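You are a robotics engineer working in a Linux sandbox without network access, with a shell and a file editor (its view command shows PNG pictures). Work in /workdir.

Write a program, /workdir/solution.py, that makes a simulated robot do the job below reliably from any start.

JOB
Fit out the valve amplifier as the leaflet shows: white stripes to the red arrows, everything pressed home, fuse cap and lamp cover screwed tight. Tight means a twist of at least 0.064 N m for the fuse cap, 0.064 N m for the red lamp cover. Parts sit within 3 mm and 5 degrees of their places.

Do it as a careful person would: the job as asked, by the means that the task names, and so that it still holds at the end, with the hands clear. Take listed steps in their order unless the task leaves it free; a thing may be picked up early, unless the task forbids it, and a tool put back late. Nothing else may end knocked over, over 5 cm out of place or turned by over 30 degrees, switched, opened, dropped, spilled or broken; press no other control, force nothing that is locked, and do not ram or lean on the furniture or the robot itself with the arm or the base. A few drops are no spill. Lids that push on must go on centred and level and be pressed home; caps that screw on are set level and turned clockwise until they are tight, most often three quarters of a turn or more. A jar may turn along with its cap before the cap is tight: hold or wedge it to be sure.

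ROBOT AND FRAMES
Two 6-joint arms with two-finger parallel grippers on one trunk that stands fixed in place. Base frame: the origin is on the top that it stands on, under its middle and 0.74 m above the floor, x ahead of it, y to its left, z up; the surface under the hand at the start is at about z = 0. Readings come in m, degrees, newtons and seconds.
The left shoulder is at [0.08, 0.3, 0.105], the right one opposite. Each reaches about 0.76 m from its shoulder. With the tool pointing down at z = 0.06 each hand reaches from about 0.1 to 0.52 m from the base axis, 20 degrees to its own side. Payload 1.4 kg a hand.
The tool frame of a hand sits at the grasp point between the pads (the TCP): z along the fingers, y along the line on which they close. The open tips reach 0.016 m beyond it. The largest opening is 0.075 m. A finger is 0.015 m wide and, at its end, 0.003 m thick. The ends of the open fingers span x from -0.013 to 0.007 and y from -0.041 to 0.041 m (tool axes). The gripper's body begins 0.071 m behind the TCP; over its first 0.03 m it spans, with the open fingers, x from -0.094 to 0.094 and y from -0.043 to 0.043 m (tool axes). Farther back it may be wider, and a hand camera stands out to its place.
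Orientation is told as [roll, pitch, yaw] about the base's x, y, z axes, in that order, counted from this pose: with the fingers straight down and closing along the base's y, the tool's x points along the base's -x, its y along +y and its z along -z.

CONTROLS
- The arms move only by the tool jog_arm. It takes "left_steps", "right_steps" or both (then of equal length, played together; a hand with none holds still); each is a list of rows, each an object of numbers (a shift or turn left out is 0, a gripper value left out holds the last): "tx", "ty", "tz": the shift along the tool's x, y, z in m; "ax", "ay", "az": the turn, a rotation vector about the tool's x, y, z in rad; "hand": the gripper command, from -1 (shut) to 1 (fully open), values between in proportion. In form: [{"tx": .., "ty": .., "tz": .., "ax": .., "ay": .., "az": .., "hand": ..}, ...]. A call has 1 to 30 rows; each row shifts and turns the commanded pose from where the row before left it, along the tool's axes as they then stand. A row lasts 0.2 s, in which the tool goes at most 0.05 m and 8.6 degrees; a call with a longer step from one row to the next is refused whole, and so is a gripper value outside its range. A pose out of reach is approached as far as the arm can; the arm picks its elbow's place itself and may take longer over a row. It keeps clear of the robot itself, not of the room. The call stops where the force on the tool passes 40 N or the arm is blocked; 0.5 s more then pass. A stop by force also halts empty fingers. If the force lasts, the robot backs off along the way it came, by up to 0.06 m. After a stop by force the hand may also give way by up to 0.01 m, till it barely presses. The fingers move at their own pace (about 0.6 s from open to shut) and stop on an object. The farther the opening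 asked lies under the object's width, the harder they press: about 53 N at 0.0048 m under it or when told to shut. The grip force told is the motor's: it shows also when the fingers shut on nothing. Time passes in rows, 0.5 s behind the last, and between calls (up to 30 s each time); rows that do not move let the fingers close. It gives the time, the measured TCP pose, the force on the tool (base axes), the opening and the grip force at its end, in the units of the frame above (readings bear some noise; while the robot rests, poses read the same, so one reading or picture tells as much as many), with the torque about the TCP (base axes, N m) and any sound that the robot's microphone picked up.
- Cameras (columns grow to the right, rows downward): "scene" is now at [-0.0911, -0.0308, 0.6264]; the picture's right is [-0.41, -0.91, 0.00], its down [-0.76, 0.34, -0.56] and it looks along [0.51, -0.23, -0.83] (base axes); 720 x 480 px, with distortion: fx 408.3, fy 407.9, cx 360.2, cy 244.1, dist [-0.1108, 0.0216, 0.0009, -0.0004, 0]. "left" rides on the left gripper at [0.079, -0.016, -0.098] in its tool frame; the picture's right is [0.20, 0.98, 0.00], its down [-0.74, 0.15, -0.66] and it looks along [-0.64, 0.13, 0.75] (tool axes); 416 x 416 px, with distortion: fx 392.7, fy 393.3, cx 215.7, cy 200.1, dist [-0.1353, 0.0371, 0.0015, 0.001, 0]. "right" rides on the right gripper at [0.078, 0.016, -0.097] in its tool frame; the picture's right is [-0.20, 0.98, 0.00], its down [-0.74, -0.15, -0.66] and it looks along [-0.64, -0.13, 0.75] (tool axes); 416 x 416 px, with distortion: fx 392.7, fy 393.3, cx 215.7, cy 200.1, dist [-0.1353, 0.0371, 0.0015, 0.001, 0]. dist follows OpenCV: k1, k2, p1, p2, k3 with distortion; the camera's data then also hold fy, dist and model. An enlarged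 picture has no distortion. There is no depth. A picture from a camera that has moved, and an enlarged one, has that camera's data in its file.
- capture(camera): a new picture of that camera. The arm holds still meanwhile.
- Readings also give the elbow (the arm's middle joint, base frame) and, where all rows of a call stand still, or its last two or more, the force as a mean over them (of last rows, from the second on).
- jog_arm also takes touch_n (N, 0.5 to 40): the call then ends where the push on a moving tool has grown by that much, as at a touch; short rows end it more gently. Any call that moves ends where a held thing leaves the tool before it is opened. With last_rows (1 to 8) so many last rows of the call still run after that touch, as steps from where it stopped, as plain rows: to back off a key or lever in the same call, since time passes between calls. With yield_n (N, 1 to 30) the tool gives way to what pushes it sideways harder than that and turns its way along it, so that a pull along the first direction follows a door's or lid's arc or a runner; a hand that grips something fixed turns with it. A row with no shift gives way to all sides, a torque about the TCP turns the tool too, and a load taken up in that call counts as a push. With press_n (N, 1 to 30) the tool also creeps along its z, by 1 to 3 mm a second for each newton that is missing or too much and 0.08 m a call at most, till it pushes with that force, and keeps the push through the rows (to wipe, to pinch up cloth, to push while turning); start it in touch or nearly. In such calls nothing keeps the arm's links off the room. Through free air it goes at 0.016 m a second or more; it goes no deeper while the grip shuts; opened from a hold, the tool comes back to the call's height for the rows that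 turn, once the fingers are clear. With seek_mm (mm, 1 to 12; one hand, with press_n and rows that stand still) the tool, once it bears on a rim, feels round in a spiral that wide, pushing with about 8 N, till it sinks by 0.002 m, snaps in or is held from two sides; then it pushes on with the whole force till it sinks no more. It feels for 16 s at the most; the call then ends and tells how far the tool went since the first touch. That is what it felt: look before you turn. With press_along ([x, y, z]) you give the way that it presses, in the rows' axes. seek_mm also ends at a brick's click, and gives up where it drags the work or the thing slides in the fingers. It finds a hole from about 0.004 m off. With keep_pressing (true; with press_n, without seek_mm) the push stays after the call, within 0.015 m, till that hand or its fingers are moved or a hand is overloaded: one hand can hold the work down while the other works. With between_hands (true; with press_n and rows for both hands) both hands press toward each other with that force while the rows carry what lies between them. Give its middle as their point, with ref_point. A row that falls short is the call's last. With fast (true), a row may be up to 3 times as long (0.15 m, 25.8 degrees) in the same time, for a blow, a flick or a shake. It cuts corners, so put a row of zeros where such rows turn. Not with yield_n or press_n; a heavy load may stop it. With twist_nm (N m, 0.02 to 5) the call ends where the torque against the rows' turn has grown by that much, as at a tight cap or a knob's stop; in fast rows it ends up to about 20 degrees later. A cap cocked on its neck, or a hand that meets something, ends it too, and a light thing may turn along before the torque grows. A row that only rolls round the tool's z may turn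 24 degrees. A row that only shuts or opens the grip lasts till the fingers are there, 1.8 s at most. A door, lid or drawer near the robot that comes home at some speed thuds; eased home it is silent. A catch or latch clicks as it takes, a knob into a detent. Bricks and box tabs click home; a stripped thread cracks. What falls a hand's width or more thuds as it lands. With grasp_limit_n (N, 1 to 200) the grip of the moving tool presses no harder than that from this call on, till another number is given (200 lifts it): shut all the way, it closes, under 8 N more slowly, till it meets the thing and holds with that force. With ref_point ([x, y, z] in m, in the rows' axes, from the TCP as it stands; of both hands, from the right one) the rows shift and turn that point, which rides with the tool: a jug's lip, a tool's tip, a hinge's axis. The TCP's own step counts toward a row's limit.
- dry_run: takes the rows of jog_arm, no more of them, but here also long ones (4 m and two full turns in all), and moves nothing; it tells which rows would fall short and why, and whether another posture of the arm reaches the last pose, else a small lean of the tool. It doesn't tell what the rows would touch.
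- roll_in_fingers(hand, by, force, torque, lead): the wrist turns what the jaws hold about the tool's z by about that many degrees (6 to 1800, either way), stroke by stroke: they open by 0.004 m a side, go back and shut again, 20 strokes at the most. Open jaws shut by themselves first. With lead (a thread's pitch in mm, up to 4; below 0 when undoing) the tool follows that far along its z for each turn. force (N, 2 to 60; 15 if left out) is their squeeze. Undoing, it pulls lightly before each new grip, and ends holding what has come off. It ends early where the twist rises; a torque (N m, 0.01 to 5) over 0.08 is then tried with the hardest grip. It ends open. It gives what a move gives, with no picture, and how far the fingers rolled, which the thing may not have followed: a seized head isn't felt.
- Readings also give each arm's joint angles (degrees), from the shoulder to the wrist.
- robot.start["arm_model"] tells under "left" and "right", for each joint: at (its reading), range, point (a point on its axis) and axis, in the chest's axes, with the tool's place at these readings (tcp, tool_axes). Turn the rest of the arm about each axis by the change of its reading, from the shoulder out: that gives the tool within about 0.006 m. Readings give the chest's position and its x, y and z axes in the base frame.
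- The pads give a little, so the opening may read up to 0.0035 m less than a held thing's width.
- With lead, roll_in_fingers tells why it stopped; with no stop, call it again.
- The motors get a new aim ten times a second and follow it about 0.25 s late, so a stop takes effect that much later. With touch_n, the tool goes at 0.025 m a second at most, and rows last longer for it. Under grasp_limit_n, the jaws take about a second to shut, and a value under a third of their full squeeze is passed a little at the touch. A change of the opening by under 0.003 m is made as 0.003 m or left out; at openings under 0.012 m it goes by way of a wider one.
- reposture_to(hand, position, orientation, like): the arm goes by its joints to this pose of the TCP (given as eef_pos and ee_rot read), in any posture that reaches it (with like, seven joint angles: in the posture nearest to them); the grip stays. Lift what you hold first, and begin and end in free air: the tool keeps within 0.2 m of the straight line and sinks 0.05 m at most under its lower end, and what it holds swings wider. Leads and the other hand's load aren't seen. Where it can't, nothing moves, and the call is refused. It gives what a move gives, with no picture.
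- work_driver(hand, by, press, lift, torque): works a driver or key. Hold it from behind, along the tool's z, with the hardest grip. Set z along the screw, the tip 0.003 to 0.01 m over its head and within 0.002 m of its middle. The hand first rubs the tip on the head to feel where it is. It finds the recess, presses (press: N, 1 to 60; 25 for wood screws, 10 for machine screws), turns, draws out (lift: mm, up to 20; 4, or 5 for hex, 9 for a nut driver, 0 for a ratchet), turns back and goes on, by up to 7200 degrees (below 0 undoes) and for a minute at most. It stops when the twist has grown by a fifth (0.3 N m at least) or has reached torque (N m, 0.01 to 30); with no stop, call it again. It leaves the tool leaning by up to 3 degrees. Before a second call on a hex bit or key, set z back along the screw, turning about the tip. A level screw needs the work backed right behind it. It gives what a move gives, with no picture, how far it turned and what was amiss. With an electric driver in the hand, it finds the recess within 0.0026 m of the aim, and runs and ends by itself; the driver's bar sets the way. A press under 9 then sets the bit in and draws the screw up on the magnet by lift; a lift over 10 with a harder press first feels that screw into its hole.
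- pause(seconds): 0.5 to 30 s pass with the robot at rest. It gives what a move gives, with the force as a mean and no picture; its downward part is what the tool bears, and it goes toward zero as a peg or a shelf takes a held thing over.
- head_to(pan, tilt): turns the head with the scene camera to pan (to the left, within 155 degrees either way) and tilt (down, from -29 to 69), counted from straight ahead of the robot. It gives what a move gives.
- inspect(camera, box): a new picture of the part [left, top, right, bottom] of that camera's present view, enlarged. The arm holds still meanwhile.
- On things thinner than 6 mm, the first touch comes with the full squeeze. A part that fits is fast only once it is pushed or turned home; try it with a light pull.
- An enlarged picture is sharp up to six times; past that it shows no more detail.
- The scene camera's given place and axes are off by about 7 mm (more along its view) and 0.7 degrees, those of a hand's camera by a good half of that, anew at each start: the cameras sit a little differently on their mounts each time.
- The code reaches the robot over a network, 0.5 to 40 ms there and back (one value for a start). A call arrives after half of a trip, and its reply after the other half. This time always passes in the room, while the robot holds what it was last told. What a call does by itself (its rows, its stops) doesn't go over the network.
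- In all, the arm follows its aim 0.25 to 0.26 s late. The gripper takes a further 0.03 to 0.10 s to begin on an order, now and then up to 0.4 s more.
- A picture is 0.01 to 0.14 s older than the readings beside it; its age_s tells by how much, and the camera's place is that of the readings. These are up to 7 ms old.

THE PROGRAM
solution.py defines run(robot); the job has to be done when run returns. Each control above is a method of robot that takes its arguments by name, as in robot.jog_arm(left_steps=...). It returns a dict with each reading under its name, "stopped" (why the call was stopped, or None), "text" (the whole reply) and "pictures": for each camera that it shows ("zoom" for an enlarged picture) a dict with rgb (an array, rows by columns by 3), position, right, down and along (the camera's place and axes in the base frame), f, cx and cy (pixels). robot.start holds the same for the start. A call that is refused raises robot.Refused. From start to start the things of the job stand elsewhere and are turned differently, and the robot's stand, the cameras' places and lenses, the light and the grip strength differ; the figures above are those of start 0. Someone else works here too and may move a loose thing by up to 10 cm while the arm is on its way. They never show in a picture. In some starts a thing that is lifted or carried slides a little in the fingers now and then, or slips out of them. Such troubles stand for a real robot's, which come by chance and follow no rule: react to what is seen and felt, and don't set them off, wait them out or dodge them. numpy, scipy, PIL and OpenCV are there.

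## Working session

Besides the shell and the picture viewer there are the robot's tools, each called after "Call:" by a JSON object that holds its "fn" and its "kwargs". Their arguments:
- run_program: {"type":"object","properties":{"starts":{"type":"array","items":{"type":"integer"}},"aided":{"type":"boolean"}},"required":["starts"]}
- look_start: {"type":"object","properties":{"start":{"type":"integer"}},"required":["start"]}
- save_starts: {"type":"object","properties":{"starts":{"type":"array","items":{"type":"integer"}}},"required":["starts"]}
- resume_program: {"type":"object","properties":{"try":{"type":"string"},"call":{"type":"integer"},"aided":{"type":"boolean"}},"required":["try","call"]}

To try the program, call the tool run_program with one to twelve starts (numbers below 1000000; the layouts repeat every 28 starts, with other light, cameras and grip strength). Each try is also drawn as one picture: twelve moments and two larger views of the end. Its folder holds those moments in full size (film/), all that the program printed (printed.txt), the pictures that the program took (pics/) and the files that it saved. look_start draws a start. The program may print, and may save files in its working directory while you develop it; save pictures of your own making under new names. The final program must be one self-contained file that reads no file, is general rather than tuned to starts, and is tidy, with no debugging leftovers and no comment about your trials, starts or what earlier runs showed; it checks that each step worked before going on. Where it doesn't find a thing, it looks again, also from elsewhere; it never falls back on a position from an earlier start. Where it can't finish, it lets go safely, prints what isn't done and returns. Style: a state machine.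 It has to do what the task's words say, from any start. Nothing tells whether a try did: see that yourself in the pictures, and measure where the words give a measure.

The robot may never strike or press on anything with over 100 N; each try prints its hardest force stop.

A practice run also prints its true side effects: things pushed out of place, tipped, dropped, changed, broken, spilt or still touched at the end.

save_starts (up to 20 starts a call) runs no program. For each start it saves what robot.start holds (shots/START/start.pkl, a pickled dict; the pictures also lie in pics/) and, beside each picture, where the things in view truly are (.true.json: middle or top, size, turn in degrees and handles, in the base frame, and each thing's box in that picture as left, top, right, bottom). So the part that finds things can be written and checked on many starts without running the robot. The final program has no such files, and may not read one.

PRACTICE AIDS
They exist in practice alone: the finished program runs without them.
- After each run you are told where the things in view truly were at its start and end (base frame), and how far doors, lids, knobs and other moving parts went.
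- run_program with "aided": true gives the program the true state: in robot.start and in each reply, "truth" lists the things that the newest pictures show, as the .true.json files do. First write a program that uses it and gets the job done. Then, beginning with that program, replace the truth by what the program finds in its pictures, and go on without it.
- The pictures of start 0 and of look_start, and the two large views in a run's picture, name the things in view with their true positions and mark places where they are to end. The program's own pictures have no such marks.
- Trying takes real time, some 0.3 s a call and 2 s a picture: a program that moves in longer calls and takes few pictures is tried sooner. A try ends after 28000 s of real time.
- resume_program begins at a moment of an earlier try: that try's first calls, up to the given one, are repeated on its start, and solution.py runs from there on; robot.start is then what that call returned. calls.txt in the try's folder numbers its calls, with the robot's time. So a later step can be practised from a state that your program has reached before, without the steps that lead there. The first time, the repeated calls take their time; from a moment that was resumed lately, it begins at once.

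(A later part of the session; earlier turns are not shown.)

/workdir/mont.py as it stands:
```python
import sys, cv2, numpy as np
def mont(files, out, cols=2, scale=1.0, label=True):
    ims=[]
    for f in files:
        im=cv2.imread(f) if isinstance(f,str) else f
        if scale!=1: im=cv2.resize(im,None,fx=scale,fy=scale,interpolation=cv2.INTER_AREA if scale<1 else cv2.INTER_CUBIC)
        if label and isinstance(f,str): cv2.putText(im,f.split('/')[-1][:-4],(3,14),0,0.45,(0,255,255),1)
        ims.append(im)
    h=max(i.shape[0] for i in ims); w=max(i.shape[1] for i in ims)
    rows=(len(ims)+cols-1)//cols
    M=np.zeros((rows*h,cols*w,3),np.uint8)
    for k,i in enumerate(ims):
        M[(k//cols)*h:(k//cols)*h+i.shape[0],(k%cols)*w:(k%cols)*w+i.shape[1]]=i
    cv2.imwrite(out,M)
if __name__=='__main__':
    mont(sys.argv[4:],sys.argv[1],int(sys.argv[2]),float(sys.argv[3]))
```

View /tmp/a.png

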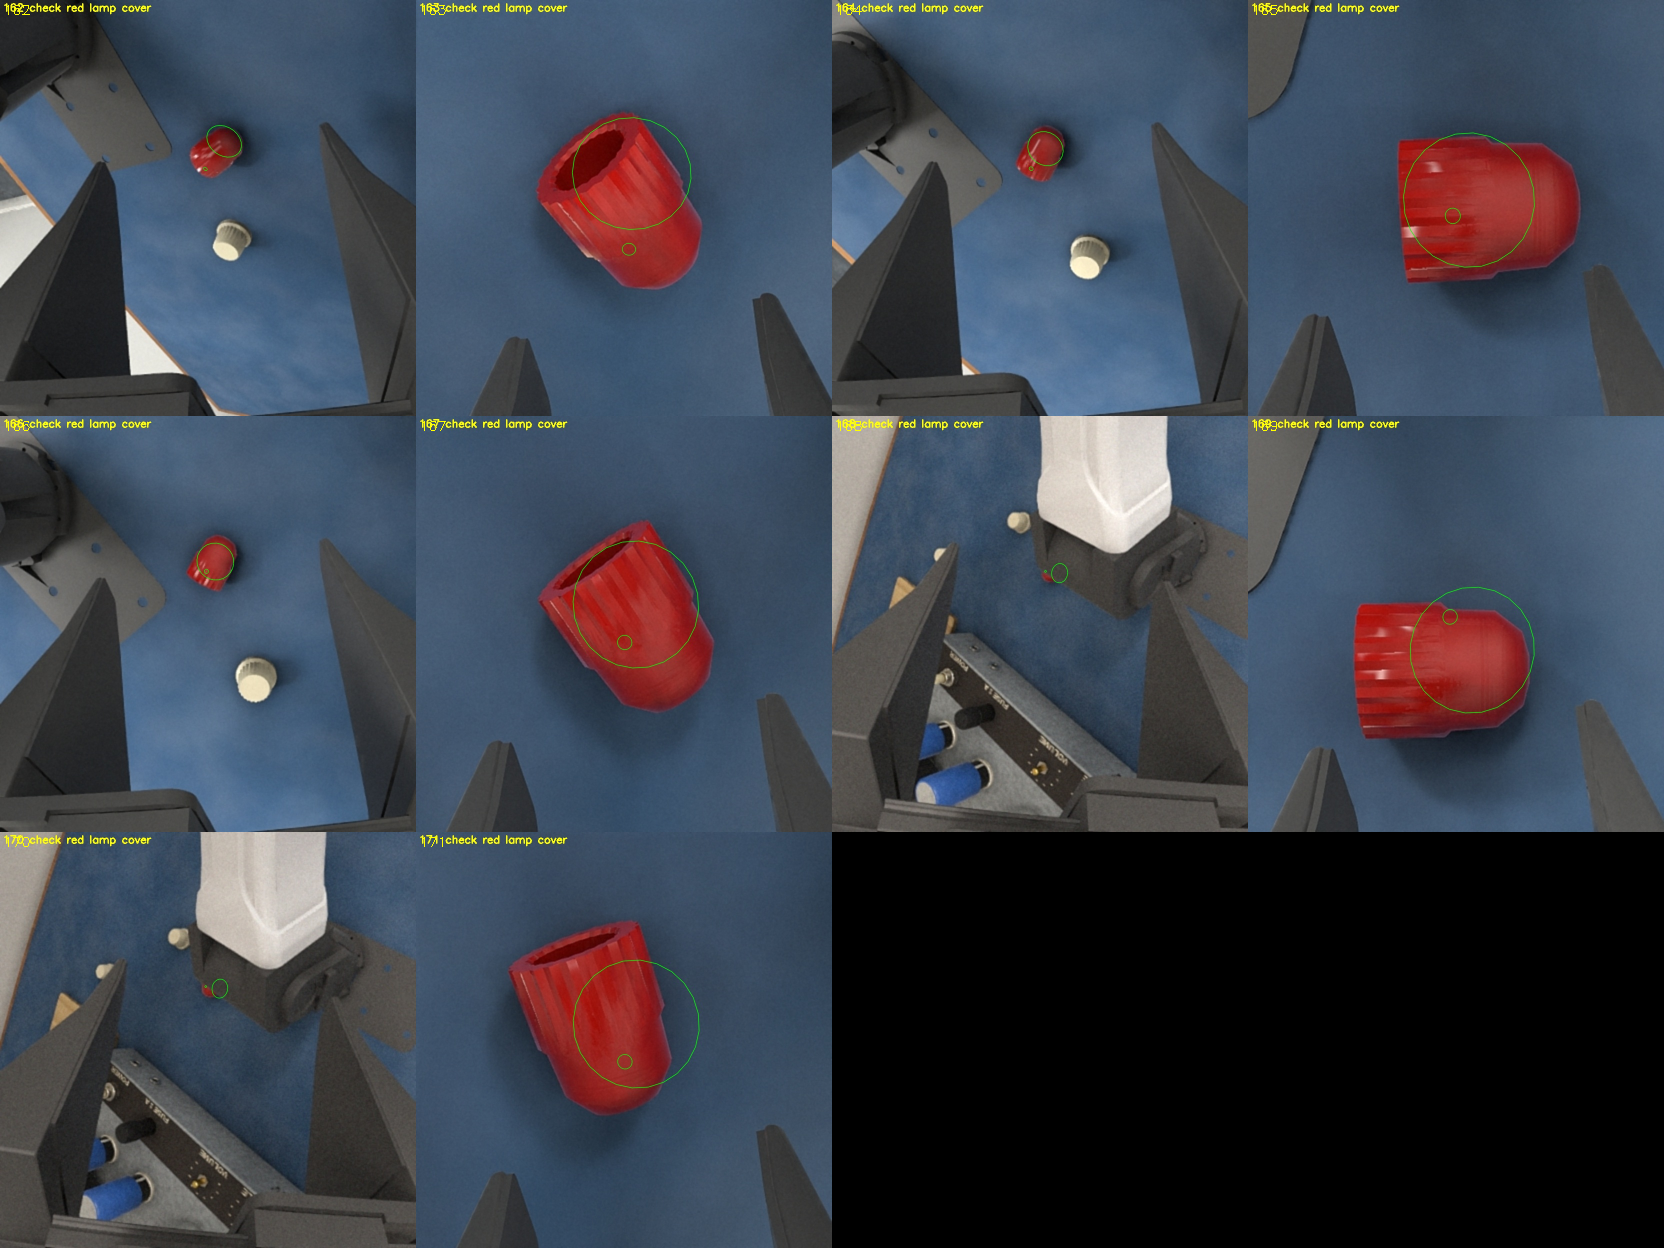

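```bash
cd /workdir; cat src/60_vision.py
```

```text
# ----------------------------------------------------------------------------
# Finding the parts in pictures
# ----------------------------------------------------------------------------

PALETTE = {
    "mat": [(40, 56, 79), (30, 43, 62), (58, 82, 116)],
    "dim": [(23, 31, 42), (14, 20, 28)],
    "wood": [(132, 112, 84), (85, 71, 52), (170, 146, 110)],
    "blue": [(37, 62, 115), (19, 35, 72), (55, 92, 170), (85, 118, 190)],
    "black": [(22, 22, 24), (10, 10, 11), (33, 34, 36), (30, 27, 23)],
    "brown": [(84, 54, 42), (52, 33, 25), (115, 76, 58)],
    "red": [(110, 36, 35), (62, 14, 14), (150, 55, 53), (92, 22, 22)],
    "cloth": [(114, 56, 54), (70, 33, 32)],
    "cream": [(125, 122, 112), (88, 86, 78), (185, 181, 168)],
    "metal": [(98, 100, 105), (150, 153, 160), (215, 218, 228)],
    "smoke": [(51, 56, 62), (62, 62, 64)],
    "brass": [(44, 43, 21), (95, 65, 20)],
}
BLENDS = {"grey": ("black", "smoke", "metal"), "inside": ("black", "smoke"), "dark": ("red", "black", "brown"),
          "pale": ("cream", "metal"), "steel": ("cream", "metal", "smoke"), "glass": ("dim", "wood"),
          "ground": ("mat", "dim", "wood")}
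COLOURS = ["wood", "blue", "black", "brown", "red", "cream", "metal", "brass", *BLENDS]
SHADE_STEPS = 32
VIEW_STEP, FACE_SAMPLES, EDGE_SAMPLES = 10 * DEG, 110, 130
LEAST_MATCH, DOUBTFUL = 0.2, 0.7
END_ON = np.cos(27 * DEG)
CORES = (0.35, 0.5, 0.8)


def colour_place(rgb):
    """Coordinates in which shading moves a colour little."""
    log = np.log(np.asarray(rgb, np.float32) + 8)
    return np.stack([log[..., 0] - log[..., 1], log[..., 2] - log[..., 1], 0.25 * log.mean(-1)], -1) / 0.06


@functools.cache
def colour_table():
    """For each colour of 64 steps a channel, how much it is of each named colour (0 to 255)."""
    places = colour_place(np.indices((64, 64, 64)).reshape(3, -1).T * 4 + 2)
    misses = np.array([np.min([np.sum((places - shade) ** 2, 1) for shade in colour_place(shades)], 0) for shades in PALETTE.values()])
    shares = np.exp((misses.min(0) - misses) / (2 + misses.min(0)))
    shares = dict(zip(PALETTE, shares / shares.sum(0)))
    return np.array([255 * sum(shares[name] for name in BLENDS.get(colour, [colour])) for colour in COLOURS]).astype(np.uint8)


def white_balance(picture, site, screens):
    """Gains that give the mat its own colour, or None where too little of it shows."""
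    pixels = np.stack(np.meshgrid(*[np.linspace(4, size - 5, 30) for size in picture.size]), -1).reshape(-1, 2)
    places = picture.on_level(pixels, 0.001)
    bare = (picture.rays(pixels)[:, 2] < 0) & on_mat(site, places) & ~screens.hide(picture.frame[:3, 3], places)
    colours = sample(cv2.blur(picture.rgb, (7, 7)), pixels[bare]).astype(float)
    blueness = colour_place(colours) @ (-1, 1, 0)
    colours = colours[(blueness > 5) & (blueness < 14)]
    return np.divide(PALETTE["mat"][0], np.median(colours, axis=0)) if len(colours) > 60 else None


class Sight:
    """A picture sorted by colour, with the known things that stand in its way."""

    def __init__(self, picture, gains, screens):
        self.picture, self.screens = picture, screens
        balanced = cv2.GaussianBlur(picture.rgb * np.float32(gains), (0, 0), 0.7)
        steps = np.minimum(balanced, 255).astype(np.int32) >> 2
        self.shares = colour_table()[:, steps @ (4096, 64, 1)].reshape(-1, picture.size[0])
        self.shades = np.minimum(SHADE_STEPS * balanced, 65535).astype(np.uint16)

    @property
    def eye(self):
        return self.picture.frame[:3, 3]

    def rgb(self, pixels):
        return sample(self.shades, pixels) / np.float32(SHADE_STEPS)

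    def layer(self, colour):
        height = self.picture.size[1]
        return self.shares[COLOURS.index(colour) * height:][:height]

    def share(self, pixels, colours):
        """How much the pixels are of these colours, which are given by their numbers."""
        inside = np.clip(pixels, 0, self.picture.size - 1)
        inside[..., 1] += colours * self.picture.size[1]
        return sample(self.shares, inside) / np.float32(255)

    def sees(self, points):
        return self.picture.holds(self.picture.project(points), 2) & ~self.screens.hide(self.eye, points)

    def edge_scores(self, points, outward, colours, width):
        """How clearly a colour ends at these points."""
        step = outward * max(width, 1.3 * self.picture.scale_at(points.reshape(-1, 3)[0]))
        inner, outer = self.picture.project(points - step), self.picture.project(points + step)
        contrast = np.linalg.norm(np.sqrt(self.rgb(inner)) - np.sqrt(self.rgb(outer)), axis=-1)
        inner_share = self.share(inner, colours)
        return 0.5 * (inner_share - self.share(outer, colours)) + 0.5 * np.tanh(contrast / 2.5) * (0.4 + 0.6 * inner_share)


@functools.cache
def part_view(kind, step):
    """Samples of a part as seen from its +x side, at so many steps from its axis.

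    Each row holds a point, the outward way there and the colour's number; first come samples of faces, then of edges.
    """
    cell = kind.length / 200
    rings = []
    for (z0, r0, _), (z1, r1, colour) in zip(kind.look, kind.look[1:]):
        if colour is None and z1 < z0:
            continue
        count = 2 + int(np.hypot(z1 - z0, r1 - r0) * MM / cell * 1.5)
        rings += [(z * MM, r * MM, COLOURS.index(colour) if colour else -1) for z, r in np.linspace((z0, r0), (z1, r1), count)]
    z, radius, colours = np.float32(rings).T[..., None]
    around = np.linspace(0, 2 * np.pi, int(10 * kind.radius / cell), dtype=np.float32)
    table = np.stack(np.broadcast_arrays(radius * np.cos(around), radius * np.sin(around), z, colours), -1).reshape(-1, 4)
    axes = np.float32(axis_turn(1, step * VIEW_STEP))
    seen = table[:, :3] @ axes
    order = np.argsort(seen[:, 2] - (table[:, 3] == COLOURS.index("glass")), kind="stable")
    cells = np.round((seen[order, :2] - seen[:, :2].min(0)) / cell).astype(int) + 6
    index = np.full(cells.max(0) + 7, -1)
    index[cells[:, 0], cells[:, 1]] = order
    labels = np.where(index < 0, -2, table[index, 3])
    faces, edges = [], []
    for colour in np.unique(labels[labels >= 0]):
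        patch = cv2.medianBlur((labels == colour).astype(np.uint8), 3)
        rim = (patch > cv2.erode(patch, np.ones((3, 3)))) & (labels == colour)
        rim &= cv2.dilate((labels == -1).astype(np.uint8), np.ones((5, 5))) == 0
        slope = unit(-np.stack(np.gradient(cv2.GaussianBlur(patch.astype(np.float32), (0, 0), 2)), -1)) @ axes.T[:2]
        faces.append(np.insert(table[index[labels == colour]], [3, 3, 3], 0, axis=1))
        edges.append(np.column_stack([table[index[rim], :3] + 0.4 * cell * slope[rim], slope[rim], table[index[rim], 3]]))
    chance, faces, edges = np.random.default_rng(step), np.concatenate(faces), np.concatenate(edges)
    return np.concatenate([chance.choice(rows, count, replace=len(rows) < count)
                           for rows, count in ((faces, FACE_SAMPLES), (edges if len(edges) else faces, EDGE_SAMPLES))])


def agreement(sight, kind, feet, axes, width, alike=True):
    """How well poses of a part agree with a picture, and how much of each shows; poses that are alike share one view."""
    toward = unit(sight.eye - feet - axes * kind.length / 2)
    side = unit(np.cross(axes, toward))
    steps = np.round(np.arccos(np.clip(np.sum(toward * axes, -1), -1, 1)) / VIEW_STEP).astype(int)
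    view = np.array([part_view(kind, step) for step in (steps[:1] if alike else steps)])
    turns = np.stack([np.cross(side, axes), side, axes], -2)
    points, colours = feet[:, None] + view[..., :3] @ turns, view[..., 6]
    faces, edges = np.s_[:, :FACE_SAMPLES], np.s_[:, FACE_SAMPLES:]
    shows = sight.sees(points[:len(view)])
    face_scores = (1.5 * sight.share(sight.picture.project(points[faces]), colours[faces]) - 0.5) * shows[faces]
    edge_scores = sight.edge_scores(points[edges], view[edges][..., 3:6] @ turns, colours[edges], width) * shows[edges]
    return 0.4 * face_scores.mean(1) + 0.6 * edge_scores.mean(1), 0.4 * shows[faces].mean(1) + 0.6 * shows[edges].mean(1)


def climb(score, spread, rounds=7, count=70):
    """The offsets that score best, by drawing ever closer round the best so far; the score is also told how close."""
    chance, best, scatter = np.random.default_rng(0), np.zeros(len(spread)), np.diag(spread)
    for turn in range(rounds):
        draws = chance.normal(size=(count // 2, len(best))) @ scatter
        draws = best + np.concatenate([0 * draws[:1], draws, -draws])
        leaders = draws[np.argsort(-score(draws, 0.6 ** turn))[:count // 8]]
        best = leaders.mean(0)
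        scatter = np.linalg.cholesky(0.6 * np.atleast_2d(np.cov(leaders.T)) + np.diag(np.square(spread)) * (0.45 * 0.6 ** turn) ** 2).T
    return best


def fit_part(sights, kind, poses, spread, reach, rounds=7):
    """The best foot and axis among those that a function makes of offsets."""
    def score(offsets, closeness):
        feet, axes = poses(offsets)
        stray = 0.002 * np.sum((offsets / spread) ** 2, 1)
        return sum(agreement(sight, kind, feet, axes, reach * closeness)[0] for sight in sights) - stray

    feet, axes = poses(climb(score, spread, rounds)[None])
    return feet[0], axes[0]


def fit_resting(sights, bench, kind, foot, axis, reach):
    """Fits a part that stands or lies about there."""
    middle = foot + axis * kind.length / 2
    if abs(axis[2]) > 0.8:
        def poses(offsets):
            return foot + np.pad(offsets, ((0, 0), (0, 1))), np.tile(axis, (len(offsets), 1))
        return fit_part(sights, kind, poses, [reach, reach], reach / 2)

    def poses(offsets):
        return bench.laid(kind, middle + offsets * (1, 1, 0), heading(axis) + offsets[:, 2])
    return fit_part(sights, kind, poses, [reach, reach, 2.5 * reach / kind.length], reach / 2)


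def bare_share(sight, bench, part):
    """The share of a part's outline beyond which the ground shows, of that where it should; the deck has no colour to tell by."""
    pixels = sight.picture.project(part.corners())
    if pixels.min() < -2000:
        return 0.0
    outline = pixels[ConvexHull(pixels).vertices]
    lengths = np.cumsum(np.linalg.norm(outline - np.roll(outline, 1, 0), axis=1))
    outline = np.column_stack([np.interp(np.arange(40) / 40 * lengths[-1], lengths, row, period=lengths[-1]) for row in outline.T])
    outline += unit(outline - pixels.mean(0)) * 0.004 / sight.picture.scale_at(part.middle)
    places = bench.ground(sight, outline)
    shares = np.maximum(sight.share(outline, COLOURS.index("ground")), places[:, 2] > DECK_Z)[sight.sees(places) & bench.is_open(places)]
    return (shares.sum() + 2) / (len(shares) + 6)


def quality_of(sight, bench, part):
    """How surely a picture shows this part: it has to match, to be mostly in view and to stand out from the ground."""
    score, shown = agreement(sight, part.kind, part.frame[None, :3, 3], part.frame[None, :3, 2], 0.0008)
    return float(score[0] / max(shown[0], 0.8) * np.clip((bare_share(sight, bench, part) - 0.2) / 0.55, 0, 1))


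def spots(sight, bench, kind):
    """Pixels round which a picture has the kind's mark colour in front of open ground, outside of the known parts."""
    picture, layer = sight.picture, sight.layer(kind.mark[0]).astype(np.float32)
    for outline in (picture.project(part.corners()) for part in bench.parts if part.sure):
        if outline.min() > -2000:
            cv2.fillConvexPoly(layer, cv2.convexHull(np.round(outline).astype(np.int32)), 0)
    level = picture.on_level(picture.size / 2, kind.radius)[0]
    size = max(3, int(0.8 * min(kind.radius, 0.011) / min(picture.scale_at(level), 0.002)) | 1)
    patches = cv2.GaussianBlur(layer, (0, 0), size / 2.5) + cv2.GaussianBlur(layer, (0, 0), size) / 2
    rows, columns = np.nonzero((patches == cv2.dilate(patches, np.ones((2 * size + 1, 2 * size + 1)))) & (patches > 140))
    pixels = np.column_stack([columns, rows]).astype(float)
    pixels = pixels[picture.holds(pixels, 1.5 * size)]
    if not len(pixels):
        return pixels
    places = bench.ground(sight, pixels)
    ring = circle(16) @ picture.frame[:3, :3].T
    around = picture.project(places[:, None] + ring * (kind.radius + min(kind.length / 2, 0.018)))
    bare = (sight.share(around, COLOURS.index("ground")).mean(1) > 0.15) | (places[:, 2] > DECK_Z) & (kind is not FUSE)
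    inside = on_mat(bench.site, picture.on_level(pixels, kind.radius))
    return pixels[(picture.rays(pixels)[:, 2] < 0) & inside & sight.sees(places) & bare]


def likelihood(kind, feet, axes):
    """A penalty for ways of resting that a part would hardly come to."""
    upright, lying = axes[..., 2] > 0.8, abs(axes[..., 2]) <= 0.8
    if kind.stripe:
        usual = lying | upright & (feet[..., 2] > 0.004)
    else:
        usual = upright if kind in STANDERS else lying
    return np.where(usual, 0.0, -0.12)


def explain(sight, bench, kind, pixel, solids):
    """The poses of a part that best explain a spot of its mark colour, best first."""
    mark, level = kind.mark[1] * MM, circle(24)
    tops = np.array([DECK_Z] if bench.ground(sight, pixel[None])[0, 2] > DECK_Z else [0.0, TRAY_TOP, RACK_TOP])
    places = np.concatenate([sight.picture.on_level(pixel, kind.radius + top) for top in tops])
    misfits = abs(bench.level_at(places) - tops)
    places = places[misfits == misfits.min()]
    slides = (-0.026, -0.013, 0, 0.013, 0.026) if kind in (SHIELD, CAPACITOR) else (0,)
    middles = np.concatenate([place + level * (kind.length / 2 - mark + slide) for place in places for slide in slides])
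    feet, axes = bench.laid(kind, middles, np.resize(heading(level), len(middles)))
    for upright in (True, False) if kind in (SHIELD, KNOB, CAPACITOR, CAP) else (True,):
        for height in (mark - kind.length / 4, mark, mark + kind.length / 4):
            ground = bench.stood(kind, sight.picture.on_level(pixel, tops[0] + height)[0])[0][2]
            foot, axis = bench.stood(kind, sight.picture.on_level(pixel, ground + height)[0], upright)
            feet, axes = np.vstack([feet, foot]), np.vstack([axes, axis])
    scores, shown = agreement(sight, kind, feet, axes, 0.25 * kind.radius, alike=False)
    cores = feet[:, None] + axes[:, None] * np.array(CORES)[:, None] * kind.length
    scores += likelihood(kind, feet, axes)
    scores[(gaps(solids, cores, 0.4 * kind.radius, floor=False) < 0) | (shown < 0.4)] = -1
    fits = []
    while len(fits) < 3 and scores.max() > max([0.2] + [0.6 * part.quality for part in fits]):
        best = np.argmax(scores)
        foot, axis = fit_resting([sight], bench, kind, feet[best], axes[best], 0.3 * kind.radius + 0.001)
        fits.append(Part(kind, resting_frame(foot, axis)))
        fits[-1].quality = quality_of(sight, bench, fits[-1]) + likelihood(kind, foot, axis)
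        scores[axes @ axes[best] > 0.8] = -1
    fits.sort(key=lambda part: -part.quality)
    return [part for part in fits if part.quality > max(LEAST_MATCH, 0.8 * fits[0].quality)]


def overlap(first, second):
    cores = first.point(np.array([0.2, 0.5, 0.8]) * first.kind.length)
    return gaps(second.solids(), cores, 0.5 * first.kind.radius, floor=False) < 0


def find_parts(sights, bench, kinds):
    """Parts of these kinds that show and do not overlap, best first."""
    solids, found = bench.fixtures() + [solid for part in bench.parts if part.sure for solid in part.solids()], []
    for kind in kinds:
        seeds = [(sight, pixel) for sight in sights for pixel in spots(sight, bench, kind)]
        for sight, pixel in sorted(seeds, key=lambda seed: np.max(abs(seed[1] / seed[0].picture.size - 0.5))):
            sure = [solid for part in found if part.quality > part.kind.least + 0.05 for solid in part.solids()]
            ray = np.linspace(*bench.ground(sight, pixel[None]), *sight.picture.on_level(pixel, 0.1), 30)
            for part in explain(sight, bench, kind, pixel, solids) if gaps(sure, ray, 0.002, floor=False) > 0 else ():
                part.quality = min(refit(sight, bench, part, 0.1 * kind.radius + 0.0012), 2.2 * part.quality)
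                part.quality *= gaps(solids, part.point(np.array(CORES) * kind.length), 0.2 * kind.radius, floor=False) > 0
                if part.quality > DOUBTFUL * kind.least:
                    found.append(part)
                if part.sure:
                    break
    kept = []
    for part in sorted(found, key=lambda part: -part.quality / part.kind.least * part.kind.length ** 0.3):
        if not any(overlap(part, other) or overlap(other, part) for other in kept):
            kept.append(part)
    return kept


def study(sight, part):
    """Learns what a picture tells of a valve's stripe or of a shield's closed end."""
    if part.kind.stripe:
        find_stripe(sight, part)
    if part.kind is SHIELD and not part.oriented:
        find_closed_end(sight, part)


def find_stripe(sight, part):
    """Turns a valve's frame to its stripe, or to where that can still be; returns whether it shows."""
    ring, step = circle(len(STRIPE_ANGLES)) @ part.frame[:3, :3].T, STRIPE_ANGLES[1]
    points = part.point(np.linspace(*part.kind.stripe, 9) * MM)[:, None] + 0.0143 * ring
    shows = sight.sees(points)
    if part.kind is CAPACITOR:
        shows &= ~Screens([part.solids()[1].corners()]).hide(sight.eye, points)
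    facing = np.where(shows.sum(0) >= 4, ring @ unit(sight.eye - points.mean((0, 1))), 0.0)
    white = sight.rgb(sight.picture.project(points)).min(-1)
    ridges = np.ma.median(np.ma.array(white - np.maximum(np.roll(white, 4, 1), np.roll(white, -4, 1)), mask=~shows), 0).filled(0)
    ridges = np.where(facing > 0.25, ridges, 0.0)
    best = np.argmax(ridges)
    found = ridges[best] > 30
    if found:
        offsets = np.arange(-4, 5)
        weights = np.maximum(ridges.take(best + offsets, mode="wrap") - ridges[best] / 3, 0)
        turn, part.stripe_seen = best + offsets @ weights / weights.sum(), True
        part.no_stripe[:] = False
    else:
        bare = facing > 0.45
        part.no_stripe = bare if np.all(part.no_stripe | bare) else part.no_stripe | bare
        turn = 0
        if part.no_stripe[0]:
            apart = abs(wrap(STRIPE_ANGLES[:, None] - STRIPE_ANGLES[part.no_stripe])).min(1)
            turn, part.stripe_seen = np.argmax(apart), False
            part.no_stripe = np.roll(part.no_stripe, -turn)
    part.frame = part.frame @ spun(turn * step)
    return found


def find_closed_end(sight, part):
    """Puts a shield the right way round if its nearer end shows: the closed one has a small hole."""
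    facing = unit(sight.eye - part.middle) @ part.frame[:3, 2]
    face = part.frame @ pose(place=(0, 0, SHIELD.length * (facing > 0)))
    if abs(facing) < 0.35 or not sight.sees(apply(face, 0.011 * circle(8) + 0.001 * np.sign(facing) * UP)).all():
        return
    centres = level_grid((-0.008, 0.008), (-0.008, 0.008), 0.0, 0.0007).reshape(-1, 1, 3)
    rings = [np.sqrt(sight.rgb(sight.picture.project(apply(face, centres + radius * circle(20))))) for radius in (0.0038, 0.0061, 0.0087, 0.011)]
    inner, rim, outer = np.linalg.norm(np.diff(rings, axis=0), axis=-1)
    hole = np.percentile(rim - np.maximum(inner, outer), 35, axis=1).max()
    if not 0.2 < hole < 0.5:
        if (hole > 0.3) != (facing > 0):
            part.move_to(part.point(SHIELD.length), -part.frame[:3, 2])
        part.oriented = True


def rack_holes(sight, rack, reach=0.024):
    """The holes of the rack that show within a reach of where they are expected, and their pixels."""
    picture, step = sight.picture, 0.0008
    grid = level_grid((-0.14, 0.14), (-0.08, 0.08), RACK_TOP, step)
    red = sight.rgb(picture.project(apply(rack, grid)))[..., 0] + 1
    wood = cv2.morphologyEx(red, cv2.MORPH_CLOSE, cv2.getStructuringElement(cv2.MORPH_ELLIPSE, (37, 37)))
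    drawing = pattern(0.0145, step, 1, [(0, 0, 0.0105, 0)])
    match = cv2.matchTemplate(np.pad(np.clip(red / wood, 0.65, 0.9), len(drawing) // 2, mode="edge"), drawing, cv2.TM_CCOEFF_NORMED)
    holes, pixels = [], []
    for hole in np.insert(RACK_HOLES, 2, RACK_TOP, axis=1):
        score, cell = peak_of(np.where(np.linalg.norm(grid - hole, axis=-1) < reach + 0.003, match, -1)) or (0, np.zeros(2))
        centre = grid[0, 0] + np.append(cell, 0) * step
        rim = picture.project(apply(rack, centre + 0.011 * circle(12)))
        if score > 0.9 and np.linalg.norm(centre - hole) < reach and picture.holds(rim, 0).all():
            holes.append(hole)
            pixels.append(picture.project(apply(rack, centre)))
    return np.reshape(holes, (-1, 3)), np.reshape(pixels, (-1, 2))


def find_fuse(sights, bench):
    """The fuse where it stands in one of the tray's stands, or None."""
    found = []
    for foot, sight in itertools.product(apply(bench.tray, np.insert(FUSE_STANDS, 2, TRAY_TOP, axis=1)), sights):
        if sight.sees(foot + 0.025 * UP):
            fuse = Part(FUSE, pose(place=foot))
            fuse.quality = refit(sight, bench, fuse)
            found.append(fuse)
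    return max((fuse for fuse in found if fuse.quality > DOUBTFUL * FUSE.least), key=lambda fuse: fuse.quality, default=None)


def fit_outline(sights, frame, corners_for, colour):
    """Shifts and turns a flat-standing thing until its outline, which depends on the eye, meets the pictures."""
    shares = np.linspace(0.06, 0.94, 24)[:, None, None]

    def score(offsets, closeness):
        frames = frame @ pose(axis_turn(2, offsets[:, 2]), offsets * (1, 1, 0))
        total = 0
        for sight in sights:
            starts, ends, outward = corners_for(apply(inverse(frame), sight.eye))
            points = apply(frames, (starts + shares * (ends - starts)).reshape(-1, 3))
            shows = sight.sees(points[0])
            if shows.any():
                ways = np.tile(outward, (len(shares), 1))[shows] @ frame[:3, :3].T
                total = total + sight.edge_scores(points[:, shows], ways, COLOURS.index(colour), 0.02 * closeness).sum(1)
        return total - 0.01 * np.sum(offsets ** 2, 1)

    return frame @ flat_pose(*climb(score, [0.018, 0.018, 3 * DEG], 9))


def board_outline(half, top):
    def corners_for(eye):
        outward = np.array([(1, 0, 0), (0, 1, 0), (-1, 0, 0), (0, -1, 0)])
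        middles, sideways = outward * (*half, 0), np.cross(UP, outward) * (*half, 0)
        middles[:, 2] = np.where(np.sum((eye - middles) * outward, 1) > 0, 0, top)
        return middles - sideways, middles + sideways, outward
    return corners_for


def leaflet_outline(eye):
    rise = axis_turn(1, LEAFLET_LEAN)[:, 2]
    left, right = np.array([0, LEAFLET_HALF, 0]), np.array([0, -LEAFLET_HALF, 0])
    top = rise * LEAFLET_HEIGHT
    return (np.array([left, right, left, left + top]), np.array([left + top, right + top, right, right + top]),
            np.array([(0, 1, 0), (0, -1, 0), -rise, rise]))
```

```bash
cd /workdir; cat dev/rec.py; cat dev/again.py; grep -n -E "capacitor|TROUBLE" runs/042_start37/log.txt | cut -c1-220 | head -60
```

```text
from data import *
KIND={k.name:k for k in KINDS+[FUSE_POST,LAMP_POST]}
def recs(pattern,tags=None,kinds=None):
    out=[]
    for f in sorted(glob.glob('/workdir/runs/'+pattern+'/m/*.pkl')):
        d=pickle.load(open(f,'rb'))
        if (tags and d['tag'] not in tags) or (kinds and not any(k in d['kind'] for k in kinds)): continue
        d['p']=thaw(d['pic']); d['name']=f.split('/')[3].replace('start','')+'#'+f[-7:-4]; out.append(d)
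    return out
def bench_for(d):
    TRUE_ROOTS.update(d.get('roots',TOLD_ROOTS))
    B=Bench(d['chassis']); B.rack,B.tray,B.leaflet=d['rack'],d['tray'],d['leaflet']; B.parts=[Part(KIND[n],f,quality=q,fitted=x) for n,f,q,x in d['parts']]; return B
def sight_for(d,B=None):
    B=B or bench_for(d); return Sight(d['p'],d['gains'],Screens(bodies_for(d,B,d['p'].camera)+[s.corners() for p in B.parts if p.sure for s in p.solids()]))
def unroll(p,frame,zr,half,res=.00008):
    """picture resampled on the plane through the axis that faces the camera"""
    F=along_axis(frame[:3,2],frame[:3,3],p.frame[:3,3]-frame[:3,3])
    z,y=np.meshgrid(np.arange(*zr,res),np.arange(-half,half,res))
    return np.ascontiguousarray(sample(p.rgb,p.project(apply(F,np.stack([0*y,y,z],-1))))[...,::-1])
def overlay(d,kind,frame,s,size=460,text=''):
    p=d['p']; loc,_=CONTOURS[kind].edges(apply(inverse(frame),p.frame[:3,3]),max(kind.radius/MM/14,.4)); P=apply(frame,loc); ok=s.sees(P); px=p.project(P[ok] if ok.any() else P)
    c=(px.min(0)+px.max(0))/2; k=size/(np.ptp(px,axis=0).max()*1.15+10); M=np.array([[k,0,size/2-k*c[0]],[0,k,size/2-k*c[1]]])
    im=cv2.warpAffine(p.rgb[...,::-1].copy(),M,(size,size),flags=cv2.INTER_CUBIC); im=(255*(im/255)**.75).astype(np.uint8)
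    for x in (px-c)*k+size/2: cv2.circle(im,tuple(np.round(x*16).astype(int)),12,(0,255,0),-1,cv2.LINE_AA,4)
    cv2.putText(im,d['name']+' '+text,(3,14),0,.45,(0,255,255)); return im
def shape_of(d):
    k=KIND[d['kind']]; return FUSE_IN_STAND if k is FUSE and abs(d['frame'][2,3]-TRAY_TOP)<.003 and d['tag']!='hand' else k
"""A picture of a run's pics folder, registered on the chassis afresh."""
from rec import *
import json
def again(run,num,d,camera=None):
    f=[f for f in glob.glob(f'/workdir/runs/{run}/pics/{num:03d}_*.json') if 'true' not in f][0]; j=json.load(open(f)); j['rgb']=cv2.imread(f[:-4]+'png')[...,::-1].copy()
    cam=camera or f.split('_')[-1][:-5]; p=Picture(cam,j); B=bench_for(d)
    C=Calibration(pickle.load(open(f'/workdir/shots/{int(run.split("start")[1])%28}/start.pkl','rb'))); c=B.chassis; C.place_chassis(c[0,3],c[1,3],heading(c[:3,0])); i=C.at['chassis']; C.covariance[i,i]=1e-12
    n=C.take_in(p,Screens([]),.035)
    sc=Screens([s.corners() for s in B.fixtures()]+[s.corners() for q in B.parts if q.sure for s in q.solids()])
    g=white_balance(p,B.chassis,sc); return B,Sight(p,d['gains'] if g is None else g,sc),n
203: 412 choose cpu 5.2 === blue capacitor at [127.6 377.2  17.4] stands 0 may_seat 1 cost 4.1 left
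215: 442 choose cpu 5.3 === blue capacitor at [-238.9  248.    17. ] stands 0 may_seat 1 cost 2.3 right
235: 482 choose cpu 5.4 === blue capacitor at [-73.3 256.8  49. ] stands 1 may_seat 1 cost 0.7 right
257: 516    CONFIRM #63 blue capacitor q 0.55 d [-0.4  0.3 -0.4] tilt 1.2  stripe 1 0.4
259: 516 choose cpu 3.4 === blue capacitor at [158.9 250.6  17.3] stands 0 may_seat 1 cost 10.3 left
261: 524 TROUBLE in approach : there is no hold on the blue capacitor
264: 524 choose cpu 3.7 === blue capacitor at [160.3 251.5  18.1] stands 0 may_seat 1 cost 10.2 right
266: 538 TROUBLE in approach : there is no hold on the blue capacitor
268: 547 search cpu 0.7 ['blue capacitor'] unseen 437
269: 553 search cpu 1.3 ['blue capacitor'] unseen 416
270: 557 search cpu 0.6 ['blue capacitor'] unseen 400
271: 563 search cpu 0.6 ['blue capacitor'] unseen 331
272: 568 search cpu 0.7 ['blue capacitor'] unseen 236
273: 570 search cpu 0.9 ['blue capacitor'] unseen 222
275: 577 search cpu 1.6 ['blue capacitor'] unseen 165
276: 579 search cpu 0.7 ['blue capacitor'] unseen 159
277: 579 search cpu 0.0 ['blue capacitor'] unseen 159
283: 597 survey cpu 5.2 ['blue capacitor'] unseen 858
284: 604 search cpu 0.6 ['blue capacitor'] unseen 765
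285: 607 search cpu 0.6 ['blue capacitor'] unseen 688
286: 609 search cpu 0.8 ['blue capacitor'] unseen 639
287: 612 search cpu 0.9 ['blue capacitor'] unseen 599
288: 614 search cpu 1.0 ['blue capacitor'] unseen 560
289: 621 search cpu 0.8 ['blue capacitor'] unseen 528
290: 625 search cpu 0.6 ['blue capacitor'] unseen 508
292: 631 search cpu 1.1 ['blue capacitor'] unseen 491
293: 633 search cpu 1.0 ['blue capacitor'] unseen 480
294: 638 search cpu 0.5 ['blue capacitor'] unseen 462
295: 643 search cpu 0.7 ['blue capacitor'] unseen 448
296: 650 search cpu 1.0 ['blue capacitor'] unseen 342
297: 656 search cpu 0.7 ['blue capacitor'] unseen 317
298: 661 search cpu 0.9 ['blue capacitor'] unseen 240
299: 667 search cpu 1.1 ['blue capacitor'] unseen 166
300: 671 search cpu 1.2 ['blue capacitor'] unseen 151
302: 678 search cpu 2.1 ['blue capacitor', 'cream knob'] unseen 275
304: 682 search cpu 2.1 ['blue capacitor'] unseen 159
306: 685 search cpu 1.1 ['blue capacitor'] unseen 144
307: 687 search cpu 0.7 ['blue capacitor'] unseen 139
308: 687 search cpu 0.0 ['blue capacitor'] unseen 139
309: 687 choose cpu 3.6 === blue capacitor at [160.4 251.8  17.5] stands 0 may_seat 1 cost 10.1 left
317: 713 TROUBLE in grasp : what the fingers hold does not look like the blue capacitor
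319: 718 search cpu 0.0 ['blue capacitor'] unseen 139
323: 734 survey cpu 4.6 ['blue capacitor'] unseen 869
324: 740 search cpu 0.6 ['blue capacitor'] unseen 774
325: 743 search cpu 0.6 ['blue capacitor'] unseen 697
326: 745 search cpu 0.7 ['blue capacitor'] unseen 648
327: 748 search cpu 0.7 ['blue capacitor'] unseen 593
328: 751 search cpu 0.6 ['blue capacitor'] unseen 545
329: 757 search cpu 0.7 ['blue capacitor'] unseen 513
331: 763 search cpu 1.1 ['blue capacitor'] unseen 500
332: 769 search cpu 0.5 ['blue capacitor'] unseen 480
333: 775 search cpu 0.6 ['blue capacitor'] unseen 457
334: 779 search cpu 0.7 ['blue capacitor'] unseen 446
335: 785 search cpu 1.3 ['blue capacitor'] unseen 348
336: 792 search cpu 1.1 ['blue capacitor'] unseen 325
337: 796 search cpu 0.7 ['blue capacitor'] unseen 280
338: 800 search cpu 0.5 ['blue capacitor'] unseen 268
339: 807 search cpu 0.8 ['blue capacitor'] unseen 233
340: 813 search cpu 0.7 ['blue capacitor'] unseen 226
341: 816 search cpu 1.1 ['blue capacitor'] unseen 162
```

```bash
cd /workdir; sed -n '259,$p' runs/042_start37/log.txt | grep -v " search cpu" | cut -c1-230; cat runs/042_start37/printed.txt | tail -30
```

```text
 516 choose cpu 3.4 === blue capacitor at [158.9 250.6  17.3] stands 0 may_seat 1 cost 10.3 left
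 524    check #64 q 0.61 moved [1.4 1.  1. ] stripe 0 or 1 
 524 TROUBLE in approach : there is no hold on the blue capacitor
 524 recover cpu 0.0 
 524 choose cpu 3.7 === blue capacitor at [160.3 251.5  18.1] stands 0 may_seat 1 cost 10.2 right
 538    check #65 q 0.67 moved [-0.9  2.6 -1.2] stripe 0 or 1 
 538 TROUBLE in approach : there is no hold on the blue capacitor
 538 recover cpu 0.0 
 577    tipped loose pilot bulb q 0.68 tilt 5 [-138.3 -273.9    1.9]
 579 choose cpu 0.0 
 584 check_chassis cpu 0.2 
 584 choose cpu 4.1 
 589 check_chassis cpu 0.2 
 597    rack scene n 8 True el 55 d [-1.3 -1.9] 0.4 cam moved [0.6 0.1 0.7] [ 0.  -0.1  0. ]
 597 survey cpu 5.2 ['blue capacitor'] unseen 858
 631    tipped loose cream knob q 0.74 tilt 22 [  72.6 -382.4    1.9]
 678    GIVE UP cream knob [  72.8 -384.9   10.5]
 682    tipped loose cream knob q 0.66 tilt 22 [  71.7 -381.5    2.3]
 685    tipped loose cream knob q 0.72 tilt 22 [  71.9 -380.4    1.2]
 687 choose cpu 3.6 === blue capacitor at [160.4 251.8  17.5] stands 0 may_seat 1 cost 10.1 left
 697    check #66 q 0.64 moved [-0.8  0.4 -0.5] stripe 0 or 1 
 703    check #67 q 0.89 moved [ 1.6 -0.2  0.8] stripe 0 or 1 
 703    level 0.5 -> [-0.   0.  -0.2]
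 703 approach cpu 6.1 
 711    settled in 5.1 s [ 1.9  1.  -2.5]
 712    take w 32.8 miss [ 1.7  1.2 -2.7] F [-1.7  0.6  0. ] toolz [ 12.5  14.5 -98.1] lean 99
 713    MISTAKEN #68 q 0.16 
 713 TROUBLE in grasp : what the fingers hold does not look like the blue capacitor
 718 recover cpu 0.0 
 718 choose cpu 3.1 
 725 check_chassis cpu 0.2 
 734    rack scene n 8 True el 55 d [-1.3 -1.5] 0.4 cam moved [0.6 0.1 0.7] [ 0.  -0.1 -0. ]
 734 survey cpu 4.6 ['blue capacitor'] unseen 869
 763    tipped loose cream knob q 0.77 tilt 22 [  72.5 -381.9    2. ]
 820 choose cpu 3.9 === blue capacitor at [160.5 247.   16.6] stands 0 may_seat 1 cost 9.8 right
 830    check #69 q 0.72 moved [-0.4  0.5  0.5] stripe 0 or 1 
 839    check #70 q 0.65 moved [-0.7 -0.6 -1.4] stripe 0 or 1 
 839    level -1.8 -> [-0.  -0.   0.7]
 839 approach cpu 6.4 
 845    take w 32.4 miss [0.1 1.1 0.8] F [-3.7 -2.1 -0.5] toolz [  3.4  73.8 -67.4] lean 137
 846    MISTAKEN #71 q 0.21 
 846 TROUBLE in grasp : what the fingers hold does not look like the blue capacitor
 852 recover cpu 0.0 
 852 choose cpu 3.4 
 859 check_chassis cpu 0.2 
 868    rack scene n 8 True el 55 d [-1.3 -1.6] 0.4 cam moved [0.6 0.1 0.8] [ 0.  -0.1 -0. ]
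 868 survey cpu 5.2 ['blue capacitor'] unseen 874
 902    tipped loose cream knob q 0.74 tilt 21 [  73.4 -381.8    2.3]
 945    GIVE UP cream knob [  73.6 -384.9   10.2]
 948    tipped loose cream knob q 0.65 tilt 23 [  71.9 -379.3    2.6]
 951    tipped loose cream knob q 0.74 tilt 22 [  71.6 -381.3    2.3]
 953 choose cpu 3.1 === blue capacitor at [164.2 245.3  17.3] stands 0 may_seat 1 cost 9.5 left
 962    check #72 q 0.57 moved [-2.5 -2.5  0.9] stripe 0 or 1 
 970    check #73 q 0.66 moved [ 3.   3.8 -0.1] stripe 0 or 1 
 970    level 1.1 -> [-0.   0.  -0.5]
 970 approach cpu 6.4 
 978    settled in 4.9 s [ 0.4 -1.1  2.5]
 979    take w 31.7 miss [ 0.2 -1.   2.5] F [1.3 0.2 0.7] toolz [ -7.2 -51.7 -85.3] lean 58
 980    inhand #74 q 0.45 reg 0 stripe 0 d [ 0.3  0.1 -0.1] [ 0.4 -0.  -0. ] foot [154.9 218.1  44.5] 
 980 grasp cpu 0.4 
 986    rack left n 6 True el 85 d [1.1 1.1] 0.1 cam moved [ 0.  0. -0.] [ 0. -0. -0.]
 987    ! jog_arm stopped in row 5 (left hand): the held thing left the tool; the commanded pose is now the measured one
 987 TROUBLE in carry : the left arm has stopped: stopped in row 5 (left hand): the held thing left the tool; the commanded pose is now the measured one
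 988    GIVE UP blue capacitor [-74.1 255.1  81. ]
 990 recover cpu 0.0 
 992 choose cpu 4.1 
 992 choose cpu 3.6 
 992 choose cpu 0.0 
1003 finish cpu 0.0 
1003 END real 1428 cpu 252 rss 329
approach: there is no hold on the blue capacitor
approach: there is no hold on the blue capacitor
grasp: what the fingers hold does not look like the blue capacitor
grasp: what the fingers hold does not look like the blue capacitor
carry: the left arm has stopped: stopped in row 5 (left hand): the held thing left the tool; the commanded pose is now the measured one
Not done: step 3, a blue capacitor.
Not done: step 4, a short valve.
Not done: step 4, a short valve.
Not done: step 4, a short valve.
Not done: step 5, a valve shield.
Not done: step 5, a valve shield.
Not done: step 5, a valve shield.
Not done: step 6, a white fuse.
Not done: step 6, a pilot bulb.
Not done: step 7, a fuse cap.
Not done: step 7, a red lamp cover.
Not done: step 8, a cream knob.
Not done: step 8, a cream knob.
Not done: step 8, a cream knob.
Not done: step 8, a cream knob.
```

```bash
cd /workdir; rm -f /tmp/a.png; python3 mont.py /tmp/a.png 4 0.5 runs/042_start37/m/06[4-9].jpg runs/042_start37/m/07[0-4].jpg
```

```text
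(no output)
```

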